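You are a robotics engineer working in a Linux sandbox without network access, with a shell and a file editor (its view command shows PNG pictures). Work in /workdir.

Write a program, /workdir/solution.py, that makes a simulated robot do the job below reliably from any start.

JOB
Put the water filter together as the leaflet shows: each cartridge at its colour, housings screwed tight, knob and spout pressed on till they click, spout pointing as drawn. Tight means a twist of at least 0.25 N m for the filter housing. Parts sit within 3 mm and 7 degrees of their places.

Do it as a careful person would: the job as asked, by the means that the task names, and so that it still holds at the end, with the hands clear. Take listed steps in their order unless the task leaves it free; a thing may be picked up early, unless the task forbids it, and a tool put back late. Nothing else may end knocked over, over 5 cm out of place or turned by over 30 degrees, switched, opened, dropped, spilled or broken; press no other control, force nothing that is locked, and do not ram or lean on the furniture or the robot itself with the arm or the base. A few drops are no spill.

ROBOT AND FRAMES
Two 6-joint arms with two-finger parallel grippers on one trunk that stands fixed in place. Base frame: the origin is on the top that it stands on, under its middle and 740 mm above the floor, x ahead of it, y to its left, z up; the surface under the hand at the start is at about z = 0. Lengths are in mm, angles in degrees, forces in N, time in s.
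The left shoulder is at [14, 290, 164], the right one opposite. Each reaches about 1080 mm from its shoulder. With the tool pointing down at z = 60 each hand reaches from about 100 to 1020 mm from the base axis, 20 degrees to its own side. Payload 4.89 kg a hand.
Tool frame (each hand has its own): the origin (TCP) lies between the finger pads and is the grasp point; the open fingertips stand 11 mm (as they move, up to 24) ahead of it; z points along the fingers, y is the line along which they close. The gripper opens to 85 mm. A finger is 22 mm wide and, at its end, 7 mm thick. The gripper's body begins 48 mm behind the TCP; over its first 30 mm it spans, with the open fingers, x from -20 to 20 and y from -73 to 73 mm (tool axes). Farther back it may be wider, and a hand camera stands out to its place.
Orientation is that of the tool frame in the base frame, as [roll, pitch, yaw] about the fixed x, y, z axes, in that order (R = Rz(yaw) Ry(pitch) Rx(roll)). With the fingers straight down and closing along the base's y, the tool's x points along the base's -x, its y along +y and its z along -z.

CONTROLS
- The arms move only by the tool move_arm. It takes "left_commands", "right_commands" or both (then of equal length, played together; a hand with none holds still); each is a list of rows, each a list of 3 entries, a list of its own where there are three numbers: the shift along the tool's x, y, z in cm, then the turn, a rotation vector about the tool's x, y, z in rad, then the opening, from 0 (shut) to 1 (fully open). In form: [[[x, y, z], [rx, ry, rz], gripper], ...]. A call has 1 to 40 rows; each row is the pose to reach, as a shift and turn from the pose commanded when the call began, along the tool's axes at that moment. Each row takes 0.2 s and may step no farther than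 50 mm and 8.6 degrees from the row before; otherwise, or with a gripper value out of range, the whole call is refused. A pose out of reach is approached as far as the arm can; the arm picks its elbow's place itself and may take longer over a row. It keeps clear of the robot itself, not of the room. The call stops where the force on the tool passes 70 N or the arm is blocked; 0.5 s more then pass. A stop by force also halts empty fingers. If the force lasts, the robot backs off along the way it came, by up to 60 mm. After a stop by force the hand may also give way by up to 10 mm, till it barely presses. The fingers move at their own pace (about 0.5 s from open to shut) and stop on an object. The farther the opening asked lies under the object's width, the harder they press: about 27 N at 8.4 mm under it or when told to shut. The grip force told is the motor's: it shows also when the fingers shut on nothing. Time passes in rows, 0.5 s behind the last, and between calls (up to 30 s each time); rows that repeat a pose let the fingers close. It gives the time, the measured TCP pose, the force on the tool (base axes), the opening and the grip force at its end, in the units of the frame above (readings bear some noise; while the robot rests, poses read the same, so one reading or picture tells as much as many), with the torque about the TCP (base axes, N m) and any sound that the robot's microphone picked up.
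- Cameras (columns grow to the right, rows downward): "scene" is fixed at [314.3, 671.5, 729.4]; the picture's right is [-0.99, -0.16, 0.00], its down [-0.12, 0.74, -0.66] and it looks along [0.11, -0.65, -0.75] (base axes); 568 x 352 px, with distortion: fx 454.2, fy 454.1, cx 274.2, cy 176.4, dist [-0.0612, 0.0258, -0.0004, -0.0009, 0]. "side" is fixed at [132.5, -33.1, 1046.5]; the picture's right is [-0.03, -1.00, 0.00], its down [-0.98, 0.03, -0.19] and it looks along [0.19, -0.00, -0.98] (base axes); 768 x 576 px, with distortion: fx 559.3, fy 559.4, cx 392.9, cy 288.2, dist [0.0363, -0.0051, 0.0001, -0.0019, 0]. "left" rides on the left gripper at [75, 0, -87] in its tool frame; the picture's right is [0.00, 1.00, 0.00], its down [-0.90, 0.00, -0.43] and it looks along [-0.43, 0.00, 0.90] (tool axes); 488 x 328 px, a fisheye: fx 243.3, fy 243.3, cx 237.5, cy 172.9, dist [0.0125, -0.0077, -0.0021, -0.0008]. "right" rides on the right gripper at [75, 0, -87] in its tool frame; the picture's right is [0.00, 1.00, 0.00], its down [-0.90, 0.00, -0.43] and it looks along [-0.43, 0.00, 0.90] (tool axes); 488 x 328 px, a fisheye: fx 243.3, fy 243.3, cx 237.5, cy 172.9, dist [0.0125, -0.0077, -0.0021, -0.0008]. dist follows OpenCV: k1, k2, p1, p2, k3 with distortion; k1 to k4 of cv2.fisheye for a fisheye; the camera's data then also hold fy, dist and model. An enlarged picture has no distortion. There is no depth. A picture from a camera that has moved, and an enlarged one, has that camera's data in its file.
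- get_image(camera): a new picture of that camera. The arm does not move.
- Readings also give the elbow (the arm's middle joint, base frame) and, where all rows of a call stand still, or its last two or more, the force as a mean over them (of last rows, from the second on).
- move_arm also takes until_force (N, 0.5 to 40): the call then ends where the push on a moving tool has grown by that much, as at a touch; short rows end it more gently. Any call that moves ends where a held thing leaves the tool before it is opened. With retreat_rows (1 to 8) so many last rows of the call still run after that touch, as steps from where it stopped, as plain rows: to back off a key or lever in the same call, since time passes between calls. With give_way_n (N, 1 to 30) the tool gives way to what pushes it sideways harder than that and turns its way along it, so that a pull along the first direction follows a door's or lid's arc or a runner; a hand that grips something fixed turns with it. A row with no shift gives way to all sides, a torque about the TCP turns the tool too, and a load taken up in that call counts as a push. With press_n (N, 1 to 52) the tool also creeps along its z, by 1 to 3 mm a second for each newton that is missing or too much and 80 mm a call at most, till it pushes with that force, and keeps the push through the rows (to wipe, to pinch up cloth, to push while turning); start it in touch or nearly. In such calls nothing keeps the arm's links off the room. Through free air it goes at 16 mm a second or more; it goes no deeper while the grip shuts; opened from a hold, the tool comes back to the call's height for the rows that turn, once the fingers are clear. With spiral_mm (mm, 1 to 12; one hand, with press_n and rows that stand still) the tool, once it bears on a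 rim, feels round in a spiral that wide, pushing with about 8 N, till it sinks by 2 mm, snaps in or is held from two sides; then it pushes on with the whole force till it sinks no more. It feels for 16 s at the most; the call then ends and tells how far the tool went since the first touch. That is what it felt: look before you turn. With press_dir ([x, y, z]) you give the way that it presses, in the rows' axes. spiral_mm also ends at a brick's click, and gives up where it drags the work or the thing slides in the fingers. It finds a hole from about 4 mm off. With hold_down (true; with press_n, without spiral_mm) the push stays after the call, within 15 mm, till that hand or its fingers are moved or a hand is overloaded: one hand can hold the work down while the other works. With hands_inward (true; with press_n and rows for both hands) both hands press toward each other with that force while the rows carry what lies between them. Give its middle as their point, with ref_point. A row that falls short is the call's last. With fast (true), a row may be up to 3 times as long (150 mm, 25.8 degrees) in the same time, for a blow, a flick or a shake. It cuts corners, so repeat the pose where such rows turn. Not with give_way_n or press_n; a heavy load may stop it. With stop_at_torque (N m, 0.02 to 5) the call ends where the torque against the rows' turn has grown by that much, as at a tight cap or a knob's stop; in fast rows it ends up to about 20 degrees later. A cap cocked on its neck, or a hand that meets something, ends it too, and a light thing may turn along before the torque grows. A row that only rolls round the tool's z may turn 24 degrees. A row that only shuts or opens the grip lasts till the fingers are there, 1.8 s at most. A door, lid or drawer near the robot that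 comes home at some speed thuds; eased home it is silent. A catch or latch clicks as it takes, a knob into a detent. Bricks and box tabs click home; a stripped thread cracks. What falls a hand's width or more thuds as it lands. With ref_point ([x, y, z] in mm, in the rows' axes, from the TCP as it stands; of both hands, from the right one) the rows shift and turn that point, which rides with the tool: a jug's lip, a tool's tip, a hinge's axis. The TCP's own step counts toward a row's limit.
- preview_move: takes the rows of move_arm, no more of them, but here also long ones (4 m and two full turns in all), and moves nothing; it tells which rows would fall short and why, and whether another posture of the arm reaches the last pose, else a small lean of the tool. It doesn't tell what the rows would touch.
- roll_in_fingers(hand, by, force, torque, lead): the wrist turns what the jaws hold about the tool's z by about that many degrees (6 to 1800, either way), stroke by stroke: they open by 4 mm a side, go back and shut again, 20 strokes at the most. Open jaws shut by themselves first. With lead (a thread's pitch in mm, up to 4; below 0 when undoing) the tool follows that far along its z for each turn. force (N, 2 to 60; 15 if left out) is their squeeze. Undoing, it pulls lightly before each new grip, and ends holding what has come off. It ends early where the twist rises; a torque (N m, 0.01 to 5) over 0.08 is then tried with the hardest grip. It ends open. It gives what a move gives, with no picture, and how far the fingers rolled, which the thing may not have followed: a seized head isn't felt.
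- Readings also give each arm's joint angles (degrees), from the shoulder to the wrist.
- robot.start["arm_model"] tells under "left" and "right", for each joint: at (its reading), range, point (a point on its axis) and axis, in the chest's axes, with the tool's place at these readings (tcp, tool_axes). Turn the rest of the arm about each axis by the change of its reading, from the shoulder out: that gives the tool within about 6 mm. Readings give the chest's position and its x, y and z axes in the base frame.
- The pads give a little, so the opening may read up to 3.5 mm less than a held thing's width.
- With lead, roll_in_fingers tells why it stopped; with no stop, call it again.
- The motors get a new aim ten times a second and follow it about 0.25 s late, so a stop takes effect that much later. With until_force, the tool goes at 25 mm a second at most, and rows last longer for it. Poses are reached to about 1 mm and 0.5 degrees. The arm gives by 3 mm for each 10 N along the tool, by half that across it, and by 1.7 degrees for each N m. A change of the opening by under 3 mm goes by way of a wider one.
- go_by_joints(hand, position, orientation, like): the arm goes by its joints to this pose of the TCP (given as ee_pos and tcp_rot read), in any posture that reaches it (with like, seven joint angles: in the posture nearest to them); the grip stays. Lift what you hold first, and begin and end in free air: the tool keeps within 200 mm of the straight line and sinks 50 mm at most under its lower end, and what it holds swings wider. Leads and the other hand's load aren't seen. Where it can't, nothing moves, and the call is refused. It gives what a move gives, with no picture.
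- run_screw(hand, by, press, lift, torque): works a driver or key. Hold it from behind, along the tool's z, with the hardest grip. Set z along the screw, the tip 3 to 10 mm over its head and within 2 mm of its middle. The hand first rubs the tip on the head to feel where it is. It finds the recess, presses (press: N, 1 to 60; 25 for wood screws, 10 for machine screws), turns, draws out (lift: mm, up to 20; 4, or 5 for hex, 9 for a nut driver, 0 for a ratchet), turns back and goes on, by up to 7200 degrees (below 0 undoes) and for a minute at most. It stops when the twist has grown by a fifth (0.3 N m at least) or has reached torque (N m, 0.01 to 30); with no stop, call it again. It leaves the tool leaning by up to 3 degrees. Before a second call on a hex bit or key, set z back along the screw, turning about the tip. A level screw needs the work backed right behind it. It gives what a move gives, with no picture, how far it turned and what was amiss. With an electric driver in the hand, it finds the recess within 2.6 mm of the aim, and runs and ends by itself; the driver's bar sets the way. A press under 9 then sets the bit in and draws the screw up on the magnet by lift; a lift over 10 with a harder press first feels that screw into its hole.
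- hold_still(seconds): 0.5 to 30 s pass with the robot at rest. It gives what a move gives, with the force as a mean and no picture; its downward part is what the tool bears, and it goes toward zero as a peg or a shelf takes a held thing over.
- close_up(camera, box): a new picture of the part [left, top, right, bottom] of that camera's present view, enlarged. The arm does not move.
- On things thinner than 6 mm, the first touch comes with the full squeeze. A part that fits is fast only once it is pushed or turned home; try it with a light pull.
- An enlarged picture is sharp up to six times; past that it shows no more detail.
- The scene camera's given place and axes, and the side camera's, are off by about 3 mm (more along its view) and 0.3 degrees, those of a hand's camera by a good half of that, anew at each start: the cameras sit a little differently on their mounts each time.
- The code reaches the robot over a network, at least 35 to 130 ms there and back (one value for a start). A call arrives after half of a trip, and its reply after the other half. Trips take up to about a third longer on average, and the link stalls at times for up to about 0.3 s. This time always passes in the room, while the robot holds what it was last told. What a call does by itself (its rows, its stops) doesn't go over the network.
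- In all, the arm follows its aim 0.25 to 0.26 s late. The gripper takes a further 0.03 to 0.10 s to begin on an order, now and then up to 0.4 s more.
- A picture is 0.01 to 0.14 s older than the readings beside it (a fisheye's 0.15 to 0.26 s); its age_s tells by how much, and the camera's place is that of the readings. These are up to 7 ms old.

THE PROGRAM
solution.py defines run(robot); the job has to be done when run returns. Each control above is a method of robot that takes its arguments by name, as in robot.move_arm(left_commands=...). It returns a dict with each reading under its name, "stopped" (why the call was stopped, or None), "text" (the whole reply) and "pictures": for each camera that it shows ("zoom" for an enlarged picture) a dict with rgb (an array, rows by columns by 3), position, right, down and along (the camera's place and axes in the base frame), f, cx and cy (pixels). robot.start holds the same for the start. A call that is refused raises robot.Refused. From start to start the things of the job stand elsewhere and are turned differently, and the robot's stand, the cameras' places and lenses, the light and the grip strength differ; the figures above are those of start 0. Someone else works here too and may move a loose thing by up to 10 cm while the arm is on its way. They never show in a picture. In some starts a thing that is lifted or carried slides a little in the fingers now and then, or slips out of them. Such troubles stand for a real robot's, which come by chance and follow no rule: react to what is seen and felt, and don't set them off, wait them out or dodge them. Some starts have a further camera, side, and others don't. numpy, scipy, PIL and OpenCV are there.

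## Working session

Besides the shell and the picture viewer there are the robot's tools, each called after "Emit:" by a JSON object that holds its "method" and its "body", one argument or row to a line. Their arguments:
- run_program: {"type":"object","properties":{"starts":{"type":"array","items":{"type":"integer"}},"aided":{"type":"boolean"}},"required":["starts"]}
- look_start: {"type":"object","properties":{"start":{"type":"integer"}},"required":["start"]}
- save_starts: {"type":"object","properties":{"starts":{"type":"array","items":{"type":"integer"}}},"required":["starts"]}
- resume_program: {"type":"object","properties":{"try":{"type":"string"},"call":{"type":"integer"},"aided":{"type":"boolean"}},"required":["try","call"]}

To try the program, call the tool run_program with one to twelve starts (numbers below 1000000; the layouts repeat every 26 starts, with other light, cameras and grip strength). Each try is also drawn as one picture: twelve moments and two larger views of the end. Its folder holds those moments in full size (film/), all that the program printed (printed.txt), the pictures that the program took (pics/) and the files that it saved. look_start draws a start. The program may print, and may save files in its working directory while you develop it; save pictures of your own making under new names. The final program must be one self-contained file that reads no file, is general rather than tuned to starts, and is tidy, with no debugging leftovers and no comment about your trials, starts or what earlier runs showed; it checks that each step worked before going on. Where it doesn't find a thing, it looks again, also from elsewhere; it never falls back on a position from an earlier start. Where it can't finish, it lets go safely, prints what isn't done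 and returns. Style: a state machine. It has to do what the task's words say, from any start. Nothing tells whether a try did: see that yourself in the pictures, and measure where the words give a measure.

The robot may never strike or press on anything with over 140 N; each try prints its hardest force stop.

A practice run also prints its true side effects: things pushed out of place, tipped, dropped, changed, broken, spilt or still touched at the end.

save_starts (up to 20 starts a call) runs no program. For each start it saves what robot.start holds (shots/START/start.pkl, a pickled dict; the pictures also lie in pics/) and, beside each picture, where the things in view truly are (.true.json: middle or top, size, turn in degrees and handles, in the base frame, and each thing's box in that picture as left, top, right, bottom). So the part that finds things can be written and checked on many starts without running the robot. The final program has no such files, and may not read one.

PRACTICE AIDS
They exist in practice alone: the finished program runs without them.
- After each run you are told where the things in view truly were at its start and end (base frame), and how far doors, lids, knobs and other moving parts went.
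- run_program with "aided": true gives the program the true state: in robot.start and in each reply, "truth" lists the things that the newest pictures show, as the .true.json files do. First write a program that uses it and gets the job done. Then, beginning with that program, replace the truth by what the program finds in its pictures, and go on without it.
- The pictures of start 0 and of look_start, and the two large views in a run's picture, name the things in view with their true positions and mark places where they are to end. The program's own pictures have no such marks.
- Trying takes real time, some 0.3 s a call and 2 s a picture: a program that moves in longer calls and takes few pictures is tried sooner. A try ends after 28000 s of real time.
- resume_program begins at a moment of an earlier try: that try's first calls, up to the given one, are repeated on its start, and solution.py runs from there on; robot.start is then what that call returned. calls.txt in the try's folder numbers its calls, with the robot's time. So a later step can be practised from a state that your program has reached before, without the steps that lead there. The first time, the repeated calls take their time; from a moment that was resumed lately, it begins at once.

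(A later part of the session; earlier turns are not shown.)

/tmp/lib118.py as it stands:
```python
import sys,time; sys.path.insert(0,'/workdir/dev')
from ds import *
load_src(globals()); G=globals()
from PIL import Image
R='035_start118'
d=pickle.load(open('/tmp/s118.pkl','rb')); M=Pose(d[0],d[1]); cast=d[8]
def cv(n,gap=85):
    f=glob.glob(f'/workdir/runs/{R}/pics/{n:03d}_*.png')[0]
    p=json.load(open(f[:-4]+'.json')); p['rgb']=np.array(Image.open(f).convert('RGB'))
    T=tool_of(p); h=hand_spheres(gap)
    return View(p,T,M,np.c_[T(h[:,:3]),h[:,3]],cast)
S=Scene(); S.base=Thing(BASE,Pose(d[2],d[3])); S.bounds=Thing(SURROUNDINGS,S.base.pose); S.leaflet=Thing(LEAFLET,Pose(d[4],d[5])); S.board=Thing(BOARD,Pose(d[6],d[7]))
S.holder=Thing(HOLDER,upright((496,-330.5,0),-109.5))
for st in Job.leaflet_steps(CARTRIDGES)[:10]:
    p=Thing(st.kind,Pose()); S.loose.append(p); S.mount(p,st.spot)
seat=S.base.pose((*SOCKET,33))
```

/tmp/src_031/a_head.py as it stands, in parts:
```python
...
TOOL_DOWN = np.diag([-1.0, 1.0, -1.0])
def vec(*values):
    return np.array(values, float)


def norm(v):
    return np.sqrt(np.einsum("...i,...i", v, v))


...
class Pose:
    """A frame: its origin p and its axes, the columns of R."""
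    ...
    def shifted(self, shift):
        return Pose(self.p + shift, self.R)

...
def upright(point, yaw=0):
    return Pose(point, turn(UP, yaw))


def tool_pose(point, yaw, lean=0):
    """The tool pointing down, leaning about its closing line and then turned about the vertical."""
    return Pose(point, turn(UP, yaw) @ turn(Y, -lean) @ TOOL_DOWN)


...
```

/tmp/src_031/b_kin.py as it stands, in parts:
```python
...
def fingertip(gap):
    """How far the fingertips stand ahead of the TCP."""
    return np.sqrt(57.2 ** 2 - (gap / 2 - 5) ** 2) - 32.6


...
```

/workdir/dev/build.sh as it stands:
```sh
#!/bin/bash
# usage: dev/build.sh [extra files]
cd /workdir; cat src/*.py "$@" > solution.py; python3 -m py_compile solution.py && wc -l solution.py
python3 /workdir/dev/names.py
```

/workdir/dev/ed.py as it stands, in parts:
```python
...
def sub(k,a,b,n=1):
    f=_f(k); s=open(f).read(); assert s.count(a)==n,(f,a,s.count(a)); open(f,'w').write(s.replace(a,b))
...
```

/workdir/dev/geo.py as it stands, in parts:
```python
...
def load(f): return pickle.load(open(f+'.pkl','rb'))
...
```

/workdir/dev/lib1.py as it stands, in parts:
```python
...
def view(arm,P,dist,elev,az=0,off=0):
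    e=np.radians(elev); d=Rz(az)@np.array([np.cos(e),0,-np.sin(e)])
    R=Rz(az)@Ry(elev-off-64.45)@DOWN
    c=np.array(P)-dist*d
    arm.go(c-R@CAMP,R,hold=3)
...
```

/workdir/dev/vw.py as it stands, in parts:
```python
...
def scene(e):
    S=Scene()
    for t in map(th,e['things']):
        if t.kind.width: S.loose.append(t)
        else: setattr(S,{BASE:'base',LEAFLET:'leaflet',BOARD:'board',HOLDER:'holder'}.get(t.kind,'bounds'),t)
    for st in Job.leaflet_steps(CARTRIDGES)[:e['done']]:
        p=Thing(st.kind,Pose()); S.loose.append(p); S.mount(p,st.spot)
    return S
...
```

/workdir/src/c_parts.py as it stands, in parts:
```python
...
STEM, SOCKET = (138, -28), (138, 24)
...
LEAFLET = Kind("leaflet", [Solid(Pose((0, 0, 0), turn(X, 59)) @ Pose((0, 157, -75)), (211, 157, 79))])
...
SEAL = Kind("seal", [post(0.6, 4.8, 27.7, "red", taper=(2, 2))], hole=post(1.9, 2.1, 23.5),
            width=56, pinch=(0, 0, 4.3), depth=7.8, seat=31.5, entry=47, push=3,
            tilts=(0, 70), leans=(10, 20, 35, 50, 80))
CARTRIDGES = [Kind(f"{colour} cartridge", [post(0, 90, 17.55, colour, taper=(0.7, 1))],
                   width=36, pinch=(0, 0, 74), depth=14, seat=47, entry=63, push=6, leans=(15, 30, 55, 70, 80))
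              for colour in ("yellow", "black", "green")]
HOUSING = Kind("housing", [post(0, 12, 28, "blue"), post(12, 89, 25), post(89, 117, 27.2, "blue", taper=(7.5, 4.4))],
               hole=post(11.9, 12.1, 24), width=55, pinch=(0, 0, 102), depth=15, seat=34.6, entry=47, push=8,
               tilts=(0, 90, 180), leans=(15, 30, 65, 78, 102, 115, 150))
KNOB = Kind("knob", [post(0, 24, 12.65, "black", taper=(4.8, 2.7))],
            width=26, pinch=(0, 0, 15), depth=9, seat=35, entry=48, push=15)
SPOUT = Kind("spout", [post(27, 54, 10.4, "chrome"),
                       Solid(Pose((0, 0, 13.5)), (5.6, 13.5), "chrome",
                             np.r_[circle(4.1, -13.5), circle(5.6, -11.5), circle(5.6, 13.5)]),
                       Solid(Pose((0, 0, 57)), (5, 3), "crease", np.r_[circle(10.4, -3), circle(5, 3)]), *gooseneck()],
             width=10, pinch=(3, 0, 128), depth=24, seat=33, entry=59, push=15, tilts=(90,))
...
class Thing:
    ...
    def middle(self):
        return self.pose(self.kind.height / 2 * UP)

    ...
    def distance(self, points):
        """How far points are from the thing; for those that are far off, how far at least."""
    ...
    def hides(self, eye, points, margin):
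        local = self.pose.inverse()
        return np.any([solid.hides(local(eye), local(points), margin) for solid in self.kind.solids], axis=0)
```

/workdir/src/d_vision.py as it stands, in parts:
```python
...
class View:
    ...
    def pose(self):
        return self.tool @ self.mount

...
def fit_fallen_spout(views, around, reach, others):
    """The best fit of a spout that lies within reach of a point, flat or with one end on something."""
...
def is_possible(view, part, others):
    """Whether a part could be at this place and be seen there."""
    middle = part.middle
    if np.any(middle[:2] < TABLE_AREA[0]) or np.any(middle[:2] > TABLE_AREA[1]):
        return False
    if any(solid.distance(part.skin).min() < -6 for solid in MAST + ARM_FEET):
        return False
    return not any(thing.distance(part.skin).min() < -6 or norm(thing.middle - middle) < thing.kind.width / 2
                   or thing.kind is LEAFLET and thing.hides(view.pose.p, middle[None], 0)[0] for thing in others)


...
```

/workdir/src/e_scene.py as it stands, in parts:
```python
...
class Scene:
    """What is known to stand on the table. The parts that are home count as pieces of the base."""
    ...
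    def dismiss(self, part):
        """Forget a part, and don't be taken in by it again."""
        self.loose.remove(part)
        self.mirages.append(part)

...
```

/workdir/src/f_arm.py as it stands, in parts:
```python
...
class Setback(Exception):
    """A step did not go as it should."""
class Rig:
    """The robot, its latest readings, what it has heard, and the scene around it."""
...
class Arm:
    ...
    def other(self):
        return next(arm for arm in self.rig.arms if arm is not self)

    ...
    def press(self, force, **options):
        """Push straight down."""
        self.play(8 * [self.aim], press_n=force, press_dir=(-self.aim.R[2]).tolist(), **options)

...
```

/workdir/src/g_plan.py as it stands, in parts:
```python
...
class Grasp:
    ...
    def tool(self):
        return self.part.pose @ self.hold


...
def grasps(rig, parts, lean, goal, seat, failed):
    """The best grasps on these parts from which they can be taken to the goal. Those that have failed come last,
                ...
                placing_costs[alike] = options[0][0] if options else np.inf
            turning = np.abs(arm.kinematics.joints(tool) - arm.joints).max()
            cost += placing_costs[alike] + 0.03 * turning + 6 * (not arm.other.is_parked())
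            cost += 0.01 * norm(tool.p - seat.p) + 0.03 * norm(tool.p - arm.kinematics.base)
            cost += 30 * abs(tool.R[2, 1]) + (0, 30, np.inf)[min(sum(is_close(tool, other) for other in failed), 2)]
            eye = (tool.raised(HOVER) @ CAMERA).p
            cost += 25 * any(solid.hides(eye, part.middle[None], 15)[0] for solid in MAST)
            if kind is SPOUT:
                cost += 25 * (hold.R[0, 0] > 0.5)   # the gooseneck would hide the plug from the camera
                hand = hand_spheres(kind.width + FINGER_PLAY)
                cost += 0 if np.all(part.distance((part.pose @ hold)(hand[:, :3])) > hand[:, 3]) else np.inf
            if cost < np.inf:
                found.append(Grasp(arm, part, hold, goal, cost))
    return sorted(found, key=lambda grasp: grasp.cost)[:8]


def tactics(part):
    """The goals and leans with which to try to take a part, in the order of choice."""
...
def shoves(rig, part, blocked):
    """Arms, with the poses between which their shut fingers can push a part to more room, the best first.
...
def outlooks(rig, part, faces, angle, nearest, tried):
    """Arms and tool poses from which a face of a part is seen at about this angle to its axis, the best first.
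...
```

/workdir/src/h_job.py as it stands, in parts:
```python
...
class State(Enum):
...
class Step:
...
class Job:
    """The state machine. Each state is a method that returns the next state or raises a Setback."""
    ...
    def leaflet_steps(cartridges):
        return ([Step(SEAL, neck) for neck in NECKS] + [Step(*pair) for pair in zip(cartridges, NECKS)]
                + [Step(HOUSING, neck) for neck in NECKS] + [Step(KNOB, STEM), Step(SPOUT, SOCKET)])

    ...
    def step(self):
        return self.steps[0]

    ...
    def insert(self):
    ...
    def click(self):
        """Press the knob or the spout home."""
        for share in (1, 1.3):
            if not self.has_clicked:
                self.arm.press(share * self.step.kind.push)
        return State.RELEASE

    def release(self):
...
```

View /tmp/m.png

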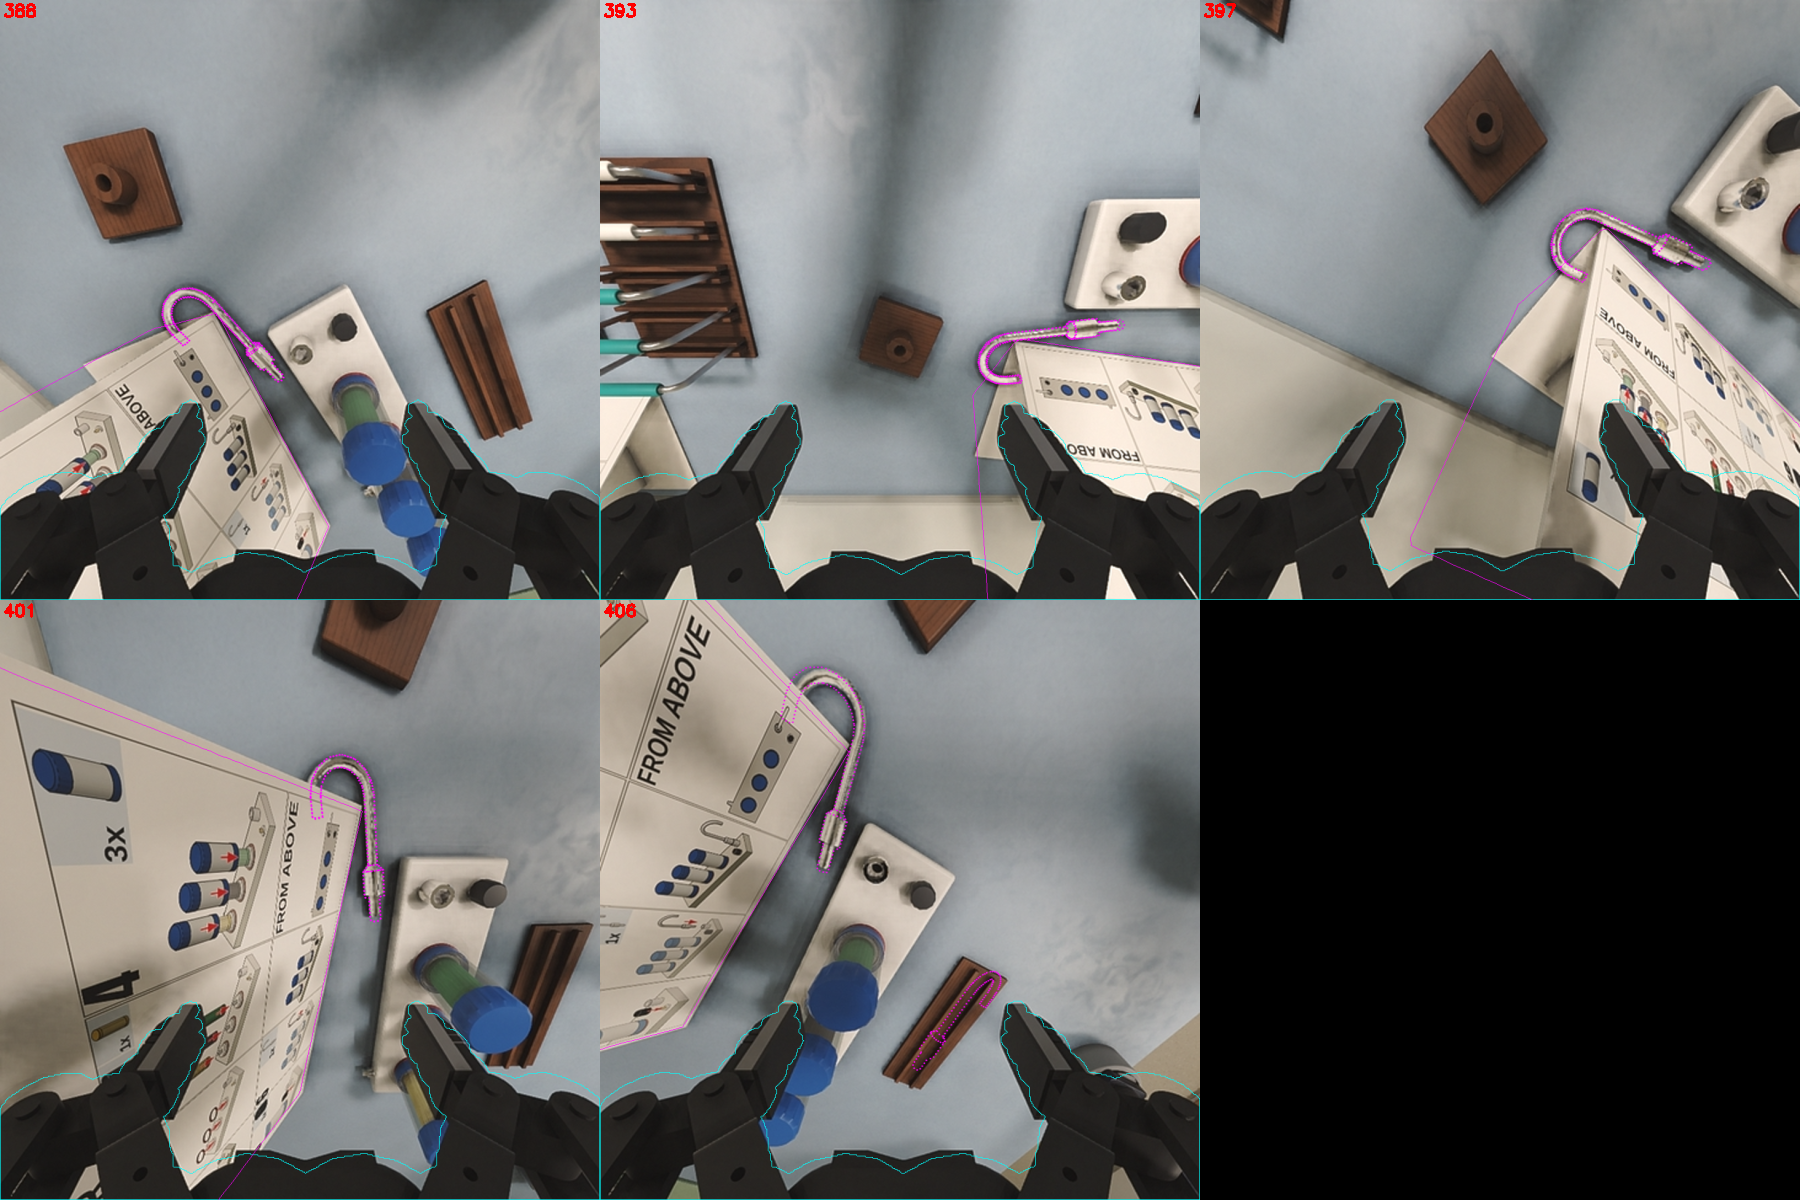

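```bash
cd /workdir && cp -r src /tmp/src_035 && cp solution.py /tmp/solution_035.py && cat dev/fk.py | head -50; cat dev/x_spout.py | head -40; sed -n 143,185p src/g_plan.py; sed -n 1,20p src/f_arm.py
```

```text
from vw import *
import types
def fakerig(S):
    st=pickle.load(open(sorted(glob.glob('/workdir/shots/*/start.pkl'))[0],'rb'))
    rig=Rig(types.SimpleNamespace(start=st)); rig.scene=S; return rig


def _setup(J):
    Job.leaflet_steps = staticmethod(lambda c: [Step(SPOUT, SOCKET)])
    J.steps = J.leaflet_steps(0)
    aim, carry, align, check = Job.aim, Job.carry, Job.align, Job.check
    def aim2(s): _S['state'] = 'x'; s.arm.look([137, 100, 337, 300]); return aim(s)
    def carry2(s):
        _S['state'] = 'x'; s.arm.look([197, 85, 277, 165]); return carry(s)
    def align2(s):
        _S['state'] = 'x'; s.arm.look([197, 85, 277, 165]); a = s.arm.aim
        s.arm.glide(a.shifted(s.seat.R[:, 0] * 70), rest=1); s.arm.look([197, 85, 277, 165]); s.arm.look(); s.arm.glide(a, rest=1)
        s.arm.find_load = lambda view: True
        return align(s)
    def check2(s): _S['state'] = 'x'; s.arm.look([137, 80, 337, 280]); return check(s)
    Job.aim, Job.carry, Job.align, Job.check = aim2, carry2, align2, check2


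def shoves(rig, part, blocked):
    """Arms, with the poses between which their shut fingers can push a part to more room, the best first.

    `blocked` lists the directions in which it has been felt not to move.
    """
    obstacles = rig.scene.others(part) + MAST + ARM_FEET

    def room(shift):
        return np.minimum(rig.scene.room(part.skin + shift, part), 40).mean()

    def is_open(shift):
        return all(thing.distance(part.skin + shift).min() > min(thing.distance(part.skin).min(), 0) - 4
                   for thing in obstacles)

    def gain(way):
        """The room that is won for each push, where it may take several."""
        pushes = takewhile(lambda count: is_open(count * way), (0.2, 0.5, 1, 2, 3, 4))
        return max([(room(count * way) - room(0)) / count for count in pushes if count >= 1], default=0)

    length, rise = (SHOVE / 2, 14) if part.kind is SEAL else (SHOVE, -part.kind.width / 4)  # a seal is tipped over
    ways = circle(length, 0, 24) @ turn(UP, heading(part.pose.axis)).T
    ways = [way for way in ways if gain(way) > 0 and all(unit(way) @ other < 0.8 for other in blocked)]
    for way in sorted(ways, key=gain, reverse=True):
        for lean, height in product((0, 25, -25, 50, -50), (0.5, 0.15, 0.85)):
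            behind = part.pose(height * part.kind.height * UP) + rise * UP - np.linspace(0, 2, 71)[:, None] * way
            tips = behind[np.argmax(part.distance(behind) > 16)]
            arms = sorted(rig.arms, key=lambda arm: norm(arm.kinematics.base - tips))
            for arm, yaw in product(arms, range(0, 360, 30)):
                start = tool_pose(tips, yaw, lean) @ Pose((0, 0, -fingertip(0)))
                end = start.shifted(way + 10 * unit(way))
                if effort(arm, start, 0, play=0) + effort(arm, end, 0, part, play=0) < np.inf:
                    yield arm, start, end


def likeliest_hole(touches):
    """Where the socket's hole lies, going by how far the plug sank into its funnel at these points."""
    spots = corners(*2 * [np.arange(-10, 10.1, 0.5)], [0])
    funnel = np.interp(norm(spots[:, None, :2] - touches[:, :2]), (0.5, 1.5, 3.8), (12, 4, 0))
    sunk = touches[:, 2].max() - touches[:, 2]
    return spots[np.argmin((norm(spots) / 4) ** 2 + np.minimum((funnel - sunk) ** 2, 9).sum(axis=1))]

# ---------------------------------------------------------------------------------------------
# Moving the arms
# ---------------------------------------------------------------------------------------------

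ROW_TIME, ROW_SHIFT, ROW_TURN, MOST_ROWS = 0.2, 44, 8, 40
PARKS = [vec(pan, -20, 60, 40, 90, 0) for pan in (45, 0, -45)]
TRAVEL_ROOM = vec(18, 28, 12, 20)   # to the things, the arm itself, the mast and the other arm
WORK_ROOM = vec(1, 18, 0, 10)
HOVER = 60                          # the tool looks from this far above its work
BACK_OFF = Pose((0, 0, -100))       # this takes slanting fingers clear of the spout
FINGER_PLAY = 18                    # by this much the fingers open wider than a part
COMPLIANCE = vec(0.15, 0.15, 0.3)   # mm for each N


class Setback(Exception):
    """A step did not go as it should."""


class Rig:
    """The robot, its latest readings, what it has heard, and the scene around it."""
```

```bash
cd /workdir && python3 - <<'E'
import sys; sys.path.insert(0,'/workdir/dev')
from ed import *
sub('g','''                cost += 25 * (hold.R[0, 0] > 0.5)   # the gooseneck would hide the plug from the camera
''','''                if hold.R[0, 0] > 0.5:  # the gooseneck would hide the plug from the camera
                    cost += 100 if norm(part.pose.p - seat.p) < 25 else np.inf
''')
sub('h','''        """Press the knob or the spout home."""
        for share in (1, 1.3):
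            if not self.has_clicked:
                self.arm.press(share * self.step.kind.push)
        return State.RELEASE
''','''        """Press the knob or the spout home. Without a click it may be beside its seat, so it is not let go."""
        for share in (1, 1.3):
            if not self.has_clicked:
                self.arm.press(share * self.step.kind.push)
        if not self.has_clicked:
            raise Setback(f"the {self.step.kind.name} does not click")
        return State.RELEASE
''')
sub('d','''    return not any(thing.distance(part.skin).min() < -6 or norm(thing.middle - middle) < thing.kind.width / 2
                   or thing.kind is LEAFLET and thing.hides(view.pose.p, middle[None], 0)[0] for thing in others)
''','''    overlaps = {(SPOUT, LEAFLET): 30}   # the gooseneck can reach in under the leaflet's open side
    return not any(thing.distance(part.skin).min() < -overlaps.get((part.kind, thing.kind), 6)
                   or norm(thing.middle - middle) < thing.kind.width / 2
                   or thing.kind is LEAFLET and thing.hides(view.pose.p, middle[None], 0)[0] for thing in others)
''')
E
sed -n 1,30p src/c_parts.py | grep -n -B1 -A3 "class Kind"; cat > /tmp/r118e.py <<'E'
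exec(open('/tmp/lib118.py').read())
import types
st=pickle.load(open(sorted(glob.glob('/workdir/shots/*/start.pkl'))[0],'rb'))
rig=Rig(types.SimpleNamespace(start=st)); rig.scene=S
z=cv(397); g=fit_fallen_spout([z],vec(560,-200,0),170,S.things); u=Thing(SPOUT,g.pose); print(g.support,u.middle)
S.loose.append(u); SE=S.base.pose@Pose((*SOCKET,33))
for goal,lean in tactics(u):
    t=time.time(); gs=grasps(rig,[u],lean,goal,SE,[]); print(lean,[(x.arm.side,round(x.cost),x.tool.p.round()) for x in gs[:2]],'%.1fs'%(time.time()-t))
print([(a.side,s.p.round(),e.p.round()) for a,s,e in islice(shoves(rig,u,()),3)])
print(len(list(islice(outlooks(rig,u,[Pose(u.middle,TOOL_DOWN)],45,170,[]),5))),len(list(islice(outlooks(rig,u,[Pose(u.middle,TOOL_DOWN)],0,170,[]),5))))
S.loose=[Thing(SPOUT,upright(S.spout_foot,-85))]
for failed in range(3):
  F=[S.loose[0].pose@tool_pose(SPOUT.pinch,0,0)@Pose((0,0,SPOUT.depth-fingertip(10)))]*failed
  for goal,lean in tactics(S.loose[0])[:2]:
    gs=grasps(rig,S.loose,lean,goal,SE,F); print(failed,lean,[(x.arm.side,round(x.cost),round(x.hold.R[0,0],1),round(x.hold.R[0,2],1)) for x in gs[:3]])
E
python3 /tmp/r118e.py
```

```text
5-@dataclass(eq=False)
6:class Kind:
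7-    name: str
8-    solids: list
9-    hole: Solid = None  # through which the table shows
0.7157863828373197 [ 490.14 -153.07   10.52]
60 [('right', 193, array([ 484., -154.,   30.]))] 0.9s
75 [('right', 183, array([ 483., -148.,   30.]))] 0.9s
45 [] 0.4s
90 [] 0.7s
[('right', array([497., -63.,  41.]), array([ 470., -128.,   41.])), ('right', array([497., -63.,  41.]), array([ 470., -128.,   41.])), ('right', array([497., -63.,  41.]), array([ 470., -128.,   41.]))]
5 5
0 0 [('right', 33, np.float64(-1.0), np.float64(0.0)), ('left', 45, np.float64(-1.0), np.float64(0.0))]
0 15 [('right', 63, np.float64(-1.0), np.float64(-0.3)), ('right', 63, np.float64(-1.0), np.float64(0.3)), ('left', 75, np.float64(-1.0), np.float64(0.3))]
1 0 [('right', 63, np.float64(-1.0), np.float64(0.0)), ('left', 75, np.float64(-1.0), np.float64(0.0))]
1 15 [('right', 63, np.float64(-1.0), np.float64(-0.3)), ('right', 63, np.float64(-1.0), np.float64(0.3)), ('left', 75, np.float64(-1.0), np.float64(0.3))]
2 0 []
2 15 [('right', 63, np.float64(-1.0), np.float64(-0.3)), ('right', 63, np.float64(-1.0), np.float64(0.3)), ('left', 75, np.float64(-1.0), np.float64(0.3))]
```

```bash
cd /workdir && diff -r /tmp/src_035 src; cmp solution.py /tmp/solution_035.py && echo "solution.py is still the 035 build"; ls runs | tail -3
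```

```text
diff -r /tmp/src_035/d_vision.py src/d_vision.py
450c450,452
<     return not any(thing.distance(part.skin).min() < -6 or norm(thing.middle - middle) < thing.kind.width / 2
---
>     overlaps = {(SPOUT, LEAFLET): 30}   # the gooseneck can reach in under the leaflet's open side
>     return not any(thing.distance(part.skin).min() < -overlaps.get((part.kind, thing.kind), 6)
>                    or norm(thing.middle - middle) < thing.kind.width / 2
diff -r /tmp/src_035/g_plan.py src/g_plan.py
124c124,125
<                 cost += 25 * (hold.R[0, 0] > 0.5)   # the gooseneck would hide the plug from the camera
---
>                 if hold.R[0, 0] > 0.5:  # the gooseneck would hide the plug from the camera
>                     cost += 100 if norm(part.pose.p - seat.p) < 25 else np.inf
diff -r /tmp/src_035/h_job.py src/h_job.py
513c513
<         """Press the knob or the spout home."""
---
>         """Press the knob or the spout home. Without a click it may be beside its seat, so it is not let go."""
516a517,518
>         if not self.has_clicked:
>             raise Setback(f"the {self.step.kind.name} does not click")
solution.py is still the 035 build
035_start121
035_start122
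035_start123
```

```bash
cd /workdir && cat > dev/x_rec.py <<'E'


def _setup(J):
    global MOST_SETBACKS
    truth = J.rig.robot.start.get('truth')
    if not truth: return
    MOST_SETBACKS = 4
    sp = next((t['centre'] for t in truth if t['name'] == 'filter spout'), (500, -359))
    modes = {(500, -359): 'leaf', (574, -204): 'neg', (520, -342): 'neg', (615, -304): 'miss', (458, -159): 'miss'}
    mode = modes[min(modes, key=lambda k: np.hypot(k[0] - sp[0], k[1] - sp[1]))]; print('mode', mode)
    Job.leaflet_steps = staticmethod(lambda c: [Step(KNOB, STEM)] * (mode == 'miss') + [Step(SPOUT, SOCKET)])
    J.steps = J.leaflet_steps(0)
    complete = J.scene.complete; ALL = [SEAL] * 3 + CARTRIDGES + [HOUSING] * 3 + [KNOB]
    J.scene.complete = lambda views, kinds: complete(views, kinds if J.arm.is_calibrated or J.arm.other.is_calibrated else ALL)
    n = dict(neg=0); missed = set()
    measure, over, click = Scene.measure, Job.over_seat, Job.click
    def measure2(s, part, view, closer):
        if mode == 'neg' and part.kind is SPOUT and n['neg'] < 2:
            n['neg'] += 1; s.dismiss(part); return False
        return measure(s, part, view, closer)
    def over2(s, h):
        p = over(s, h)
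        if mode != 'neg' and _S['state'] == 'insert' and s.step.kind not in missed:
            return p.shifted(19 * s.seat.R[:, 1 if s.step.kind is SPOUT else 0])
        return p
    def click2(s):
        first = s.step.kind not in missed; missed.add(s.step.kind)
        return State.RELEASE if first and mode == 'leaf' else click(s)
    Scene.measure, Job.over_seat, Job.click = measure2, over2, click2
E
dev/build.sh dev/debug.py dev/x_rec.py
```

```text
2361 solution.py
unused globals []
unused methods []
unknown attrs set()
```

Emit:
{"method": "run_program", "body": {
  "starts": [118,112,114,116,120],
  "aided": true
}}

```text
start 118: the program ran to its end; ended at 321 s after 197 calls; force stops 0; side effects: none; picture: runs/036_start118/film.png
truly, at the start (base frame, mm): filter seal middle [242.0, 127.0, 20.0], turned 92.0 degrees; sediment cartridge middle [492.0, 342.0, 45.0], turned 171.0 degrees; filter seal middle [244.0, 52.0, 20.0], turned 92.0 degrees; carbon cartridge middle [403.0, 271.0, 45.0], turned -77.0 degrees; filter seal middle [247.0, -23.0, 20.0], turned 92.0 degrees; mineral cartridge middle [247.0, 257.0, 45.0], turned 83.0 degrees; filter housing middle [175.0, -221.0, 59.0], turned -73.0 degrees; filter housing middle [293.0, -305.0, 59.0], turned 178.0 degrees; filter housing middle [325.0, -217.0, 59.0], turned 110.0 degrees; filter spout middle [500.0, -359.0, 101.0], turned -85.0 degrees; filter tap knob middle [114.0, -23.0, 12.0], turned 123.0 degrees; water filter leaflet middle [629.0, 5.0, 133.0], turned -98.0 degrees; spout holder middle [498.0, -330.0, 23.0], turned -110.0 degrees; water filter base middle [413.0, 30.0, 32.0], turned -90.0 degrees; tall plate hoop middle [506.0, -580.0, 64.0],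 turned -90.0 degrees; tall plate hoop middle [464.0, -580.0, 64.0], turned -90.0 degrees
truly, at the end (base frame, mm): filter seal middle [242.0, 127.0, 20.0], turned 92.0 degrees; sediment cartridge middle [492.0, 342.0, 45.0], turned 171.0 degrees; filter seal middle [244.0, 52.0, 20.0], turned 92.0 degrees; carbon cartridge middle [403.0, 271.0, 45.0], turned -77.0 degrees; filter seal middle [247.0, -23.0, 20.0], turned 92.0 degrees; mineral cartridge middle [247.0, 257.0, 45.0], turned 83.0 degrees; filter housing middle [175.0, -221.0, 59.0], turned -73.0 degrees; filter housing middle [293.0, -305.0, 59.0], turned 178.0 degrees; filter housing middle [325.0, -217.0, 59.0], turned 110.0 degrees; filter spout middle [429.0, -136.0, 114.0], turned -90.0 degrees; filter tap knob middle [114.0, -23.0, 12.0], turned 123.0 degrees
mode leaf
aim: the spout is not where it was seen
check: the spout is not to be seen on its seat
The water filter is assembled.
t 321.2 real 521 calls 197

start 112: the program ran to its end; ended at 229 s after 160 calls; force stops 0; side effects: none; picture: runs/036_start112/film.png
truly, at the start (base frame, mm): filter seal middle [258.0, 195.0, 20.0], turned 73.0 degrees; sediment cartridge middle [477.0, 363.0, 45.0], turned -105.0 degrees; filter seal middle [237.0, 123.0, 20.0], turned 73.0 degrees; carbon cartridge middle [522.0, 202.0, 45.0], turned 154.0 degrees; filter seal middle [215.0, 51.0, 20.0], turned 73.0 degrees; mineral cartridge middle [307.0, 357.0, 45.0], turned 30.0 degrees; filter housing middle [131.0, -65.0, 59.0], turned 70.0 degrees; filter housing middle [431.0, -293.0, 59.0], turned -35.0 degrees; filter housing middle [386.0, -106.0, 59.0], turned 121.0 degrees; filter spout middle [574.0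, -204.0, 101.0], turned -73.0 degrees; filter tap knob middle [230.0, -39.0, 12.0], turned 59.0 degrees; spout holder middle [565.0, -177.0, 23.0], turned -98.0 degrees; tall plate hoop middle [506.0, -480.0, 64.0], turned -90.0 degrees; tall plate hoop middle [464.0, -480.0, 64.0], turned -90.0 degrees; tall plate hoop middle [422.0, -480.0, 64.0], turned -90.0 degrees; water filter leaflet middle [666.0, 119.0, 133.0], turned -91.0 degrees
truly, at the end (base frame, mm): filter seal middle [258.0, 195.0, 20.0], turned 73.0 degrees; sediment cartridge middle [477.0, 363.0, 45.0], turned -105.0 degrees; filter seal middle [237.0, 123.0, 20.0], turned 73.0 degrees; carbon cartridge middle [522.0, 202.0, 45.0], turned 154.0 degrees; filter seal middle [215.0, 51.0, 20.0], turned 73.0 degrees; mineral cartridge middle [307.0, 357.0, 45.0], turned 30.0 degrees; filter housing middle [131.0, -65.0, 59.0], turned 70.0 degrees; filter housing middle [431.0, -293.0, 59.0], turned -35.0 degrees; filter housing middle [386.0, -106.0, 59.0], turned 121.0 degrees; filter spout middle [429.0, -36.0, 114.0], turned -90.0 degrees; filter tap knob middle [230.0, -39.0, 12.0], turned 59.0 degrees
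mode neg
aim: the spout is not where it was seen
aim: the spout is not where it was seen
inspect: the spout is not where it seemed to be
The water filter is assembled.
t 229.0 real 403 calls 160

start 114: the program ran to its end; ended at 172 s after 123 calls; force stops 0; side effects: none; picture: runs/036_start114/film.png
truly, at the start (base frame, mm): filter seal middle [223.0, 73.0, 20.0], turned 107.0 degrees; sediment cartridge middle [419.0, 291.0, 45.0], turned 78.0 degrees; filter seal middle [244.0, 2.0, 20.0], turned 107.0 degrees; carbon cartridge middle [512.0, 155.0, 45.0], turned -149.0 degrees; filter seal middle [266.0, -70.0, 20.0], turned 107.0 degrees; mineral cartridge middle [284.0, 223.0, 45.0], turned -140.0 degrees; filter housing middle [277.0, -325.0, 59.0], turned 88.0 degrees; filter housing middle [414.0, -326.0, 59.0], turned 33.0 degrees; filter housing middle [365.0, -204.0, 59.0], turned 70.0 degrees; filter spout middle [520.0, -342.0, 101.0], turned -93.0 degrees; filter tap knob middle [276.0, -211.0, 12.0], turned 77.0 degrees; tall plate hoop middle [506.0, -580.0, 64.0], turned -90.0 degrees; tall plate hoop middle [464.0, -580.0, 64.0], turned -90.0 degrees; water filter leaflet middle [657.0, 49.0, 133.0], turned -88.0 degrees; tall plate hoop middle [422.0, -580.0, 64.0], turned -90.0 degrees; spout holder middle [521.0, -313.0, 23.0], turned -118.0 degrees
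truly, at the end (base frame, mm): filter seal middle [223.0, 73.0, 20.0], turned 107.0 degrees; sediment cartridge middle [419.0, 291.0, 45.0], turned 78.0 degrees; filter seal middle [244.0, 2.0, 20.0], turned 107.0 degrees; carbon cartridge middle [512.0, 155.0, 45.0], turned -149.0 degrees; filter seal middle [266.0, -70.0, 20.0], turned 107.0 degrees; mineral cartridge middle [284.0, 223.0, 45.0], turned -140.0 degrees; filter housing middle [277.0, -325.0, 59.0], turned 88.0 degrees; filter housing middle [414.0, -326.0, 59.0], turned 33.0 degrees; filter housing middle [365.0, -204.0, 59.0], turned 70.0 degrees; filter spout middle [429.0, -135.0, 114.0], turned -89.0 degrees; filter tap knob middle [276.0, -211.0, 12.0], turned 77.0 degrees
mode neg
aim: the spout is not where it was seen
aim: the spout is not where it was seen
The water filter is assembled.
t 172.0 real 267 calls 123

start 116: the program ran to its end; ended at 325 s after 198 calls; force stops 0; side effects: none; picture: runs/036_start116/film.png
truly, at the start (base frame, mm): filter seal middle [259.0, 165.0, 20.0], turned 90.0 degrees; sediment cartridge middle [443.0, 408.0, 45.0], turned -102.0 degrees; filter seal middle [259.0, 90.0, 20.0], turned 90.0 degrees; carbon cartridge middle [380.0, 296.0, 45.0], turned -99.0 degrees; filter seal middle [258.0, 15.0, 20.0], turned 90.0 degrees; mineral cartridge middle [266.0, 315.0, 45.0], turned -30.0 degrees; filter housing middle [190.0, -183.0, 59.0], turned -116.0 degrees; filter housing middle [308.0, -323.0, 59.0], turned 70.0 degrees; filter housing middle [297.0, -202.0, 59.0], turned -107.0 degrees; filter spout middle [615.0, -304.0, 101.0], turned -62.0 degrees; filter tap knob middle [188.0, -6.0, 12.0], turned 116.0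 degrees; spout holder middle [602.0, -278.0, 23.0], turned -87.0 degrees; water filter leaflet middle [631.0, 13.0, 133.0], turned -101.0 degrees; tall plate hoop middle [506.0, -580.0, 64.0], turned -90.0 degrees; water filter base middle [413.0, 30.0, 32.0], turned -90.0 degrees; tall plate hoop middle [464.0, -580.0, 64.0], turned -90.0 degrees
truly, at the end (base frame, mm): filter seal middle [259.0, 165.0, 20.0], turned 90.0 degrees; sediment cartridge middle [443.0, 408.0, 45.0], turned -102.0 degrees; filter seal middle [259.0, 90.0, 20.0], turned 90.0 degrees; carbon cartridge middle [380.0, 296.0, 45.0], turned -99.0 degrees; filter seal middle [258.0, 15.0, 20.0], turned 90.0 degrees; mineral cartridge middle [266.0, 315.0, 45.0], turned -30.0 degrees; filter housing middle [190.0, -183.0, 59.0], turned -116.0 degrees; filter housing middle [308.0, -323.0, 59.0], turned 70.0 degrees; filter housing middle [297.0, -202.0, 59.0], turned -107.0 degrees; filter spout middle [429.0, -136.0, 114.0], turned -88.0 degrees; filter tap knob middle [377.0, -108.0, 47.0], turned 135.0 degrees
mode miss
click: the knob does not click
inspect: the spout is not where it seemed to be
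click: the spout does not click
The water filter is assembled.
t 325.2 real 555 calls 198

start 120: the program ran to its end; ended at 145 s after 101 calls; force stops 0; side effects: none; picture: runs/036_start120/film.png
truly, at the start (base frame, mm): filter seal middle [132.0, 214.0, 20.0], turned 110.0 degrees; sediment cartridge middle [331.0, 383.0, 45.0], turned 134.0 degrees; filter seal middle [158.0, 144.0, 20.0], turned 110.0 degrees; carbon cartridge middle [305.0, 304.0, 45.0], turned -119.0 degrees; filter seal middle [184.0, 73.0, 20.0], turned 110.0 degrees; mineral cartridge middle [253.0, 382.0, 45.0], turned 87.0 degrees; filter housing middle [85.0, -162.0, 59.0], turned 158.0 degrees; filter housing middle [164.0, -262.0, 59.0], turned 53.0 degrees; filter housing middle [185.0, -141.0, 59.0], turned 125.0 degrees; filter spout middle [458.0, -159.0, 101.0], turned -83.0 degrees; filter tap knob middle [197.0, -57.0, 12.0], turned 56.0 degrees; water filter leaflet middle [518.0, 181.0, 133.0], turned -84.0 degrees; spout holder middle [454.0, -130.0, 23.0], turned -108.0 degrees; water filter base middle [313.0, 80.0, 32.0], turned -90.0 degrees; tall plate hoop middle [406.0, -530.0, 64.0], turned -90.0 degrees; tall plate hoop middle [364.0, -530.0, 64.0], turned -90.0 degrees
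truly, at the end (base frame, mm): filter seal middle [132.0, 214.0, 20.0], turned 110.0 degrees; sediment cartridge middle [331.0, 383.0, 45.0], turned 134.0 degrees; filter seal middle [158.0, 144.0, 20.0], turned 110.0 degrees; carbon cartridge middle [305.0, 304.0, 45.0], turned -119.0 degrees; filter seal middle [184.0, 73.0, 20.0], turned 110.0 degrees; mineral cartridge middle [253.0, 382.0, 45.0], turned 87.0 degrees; filter housing middle [85.0, -162.0, 59.0], turned 158.0 degrees; filter housing middle [164.0, -262.0, 59.0], turned 53.0 degrees; filter housing middle [185.0, -141.0, 59.0], turned 125.0 degrees; filter spout middle [327.0, -85.0, 114.0], turned -93.0 degrees; filter tap knob middle [277.0, -58.0, 47.0], turned 115.0 degrees
mode miss
click: the knob does not click
click: the spout does not click
The water filter is assembled.
t 144.9 real 268 calls 101
```

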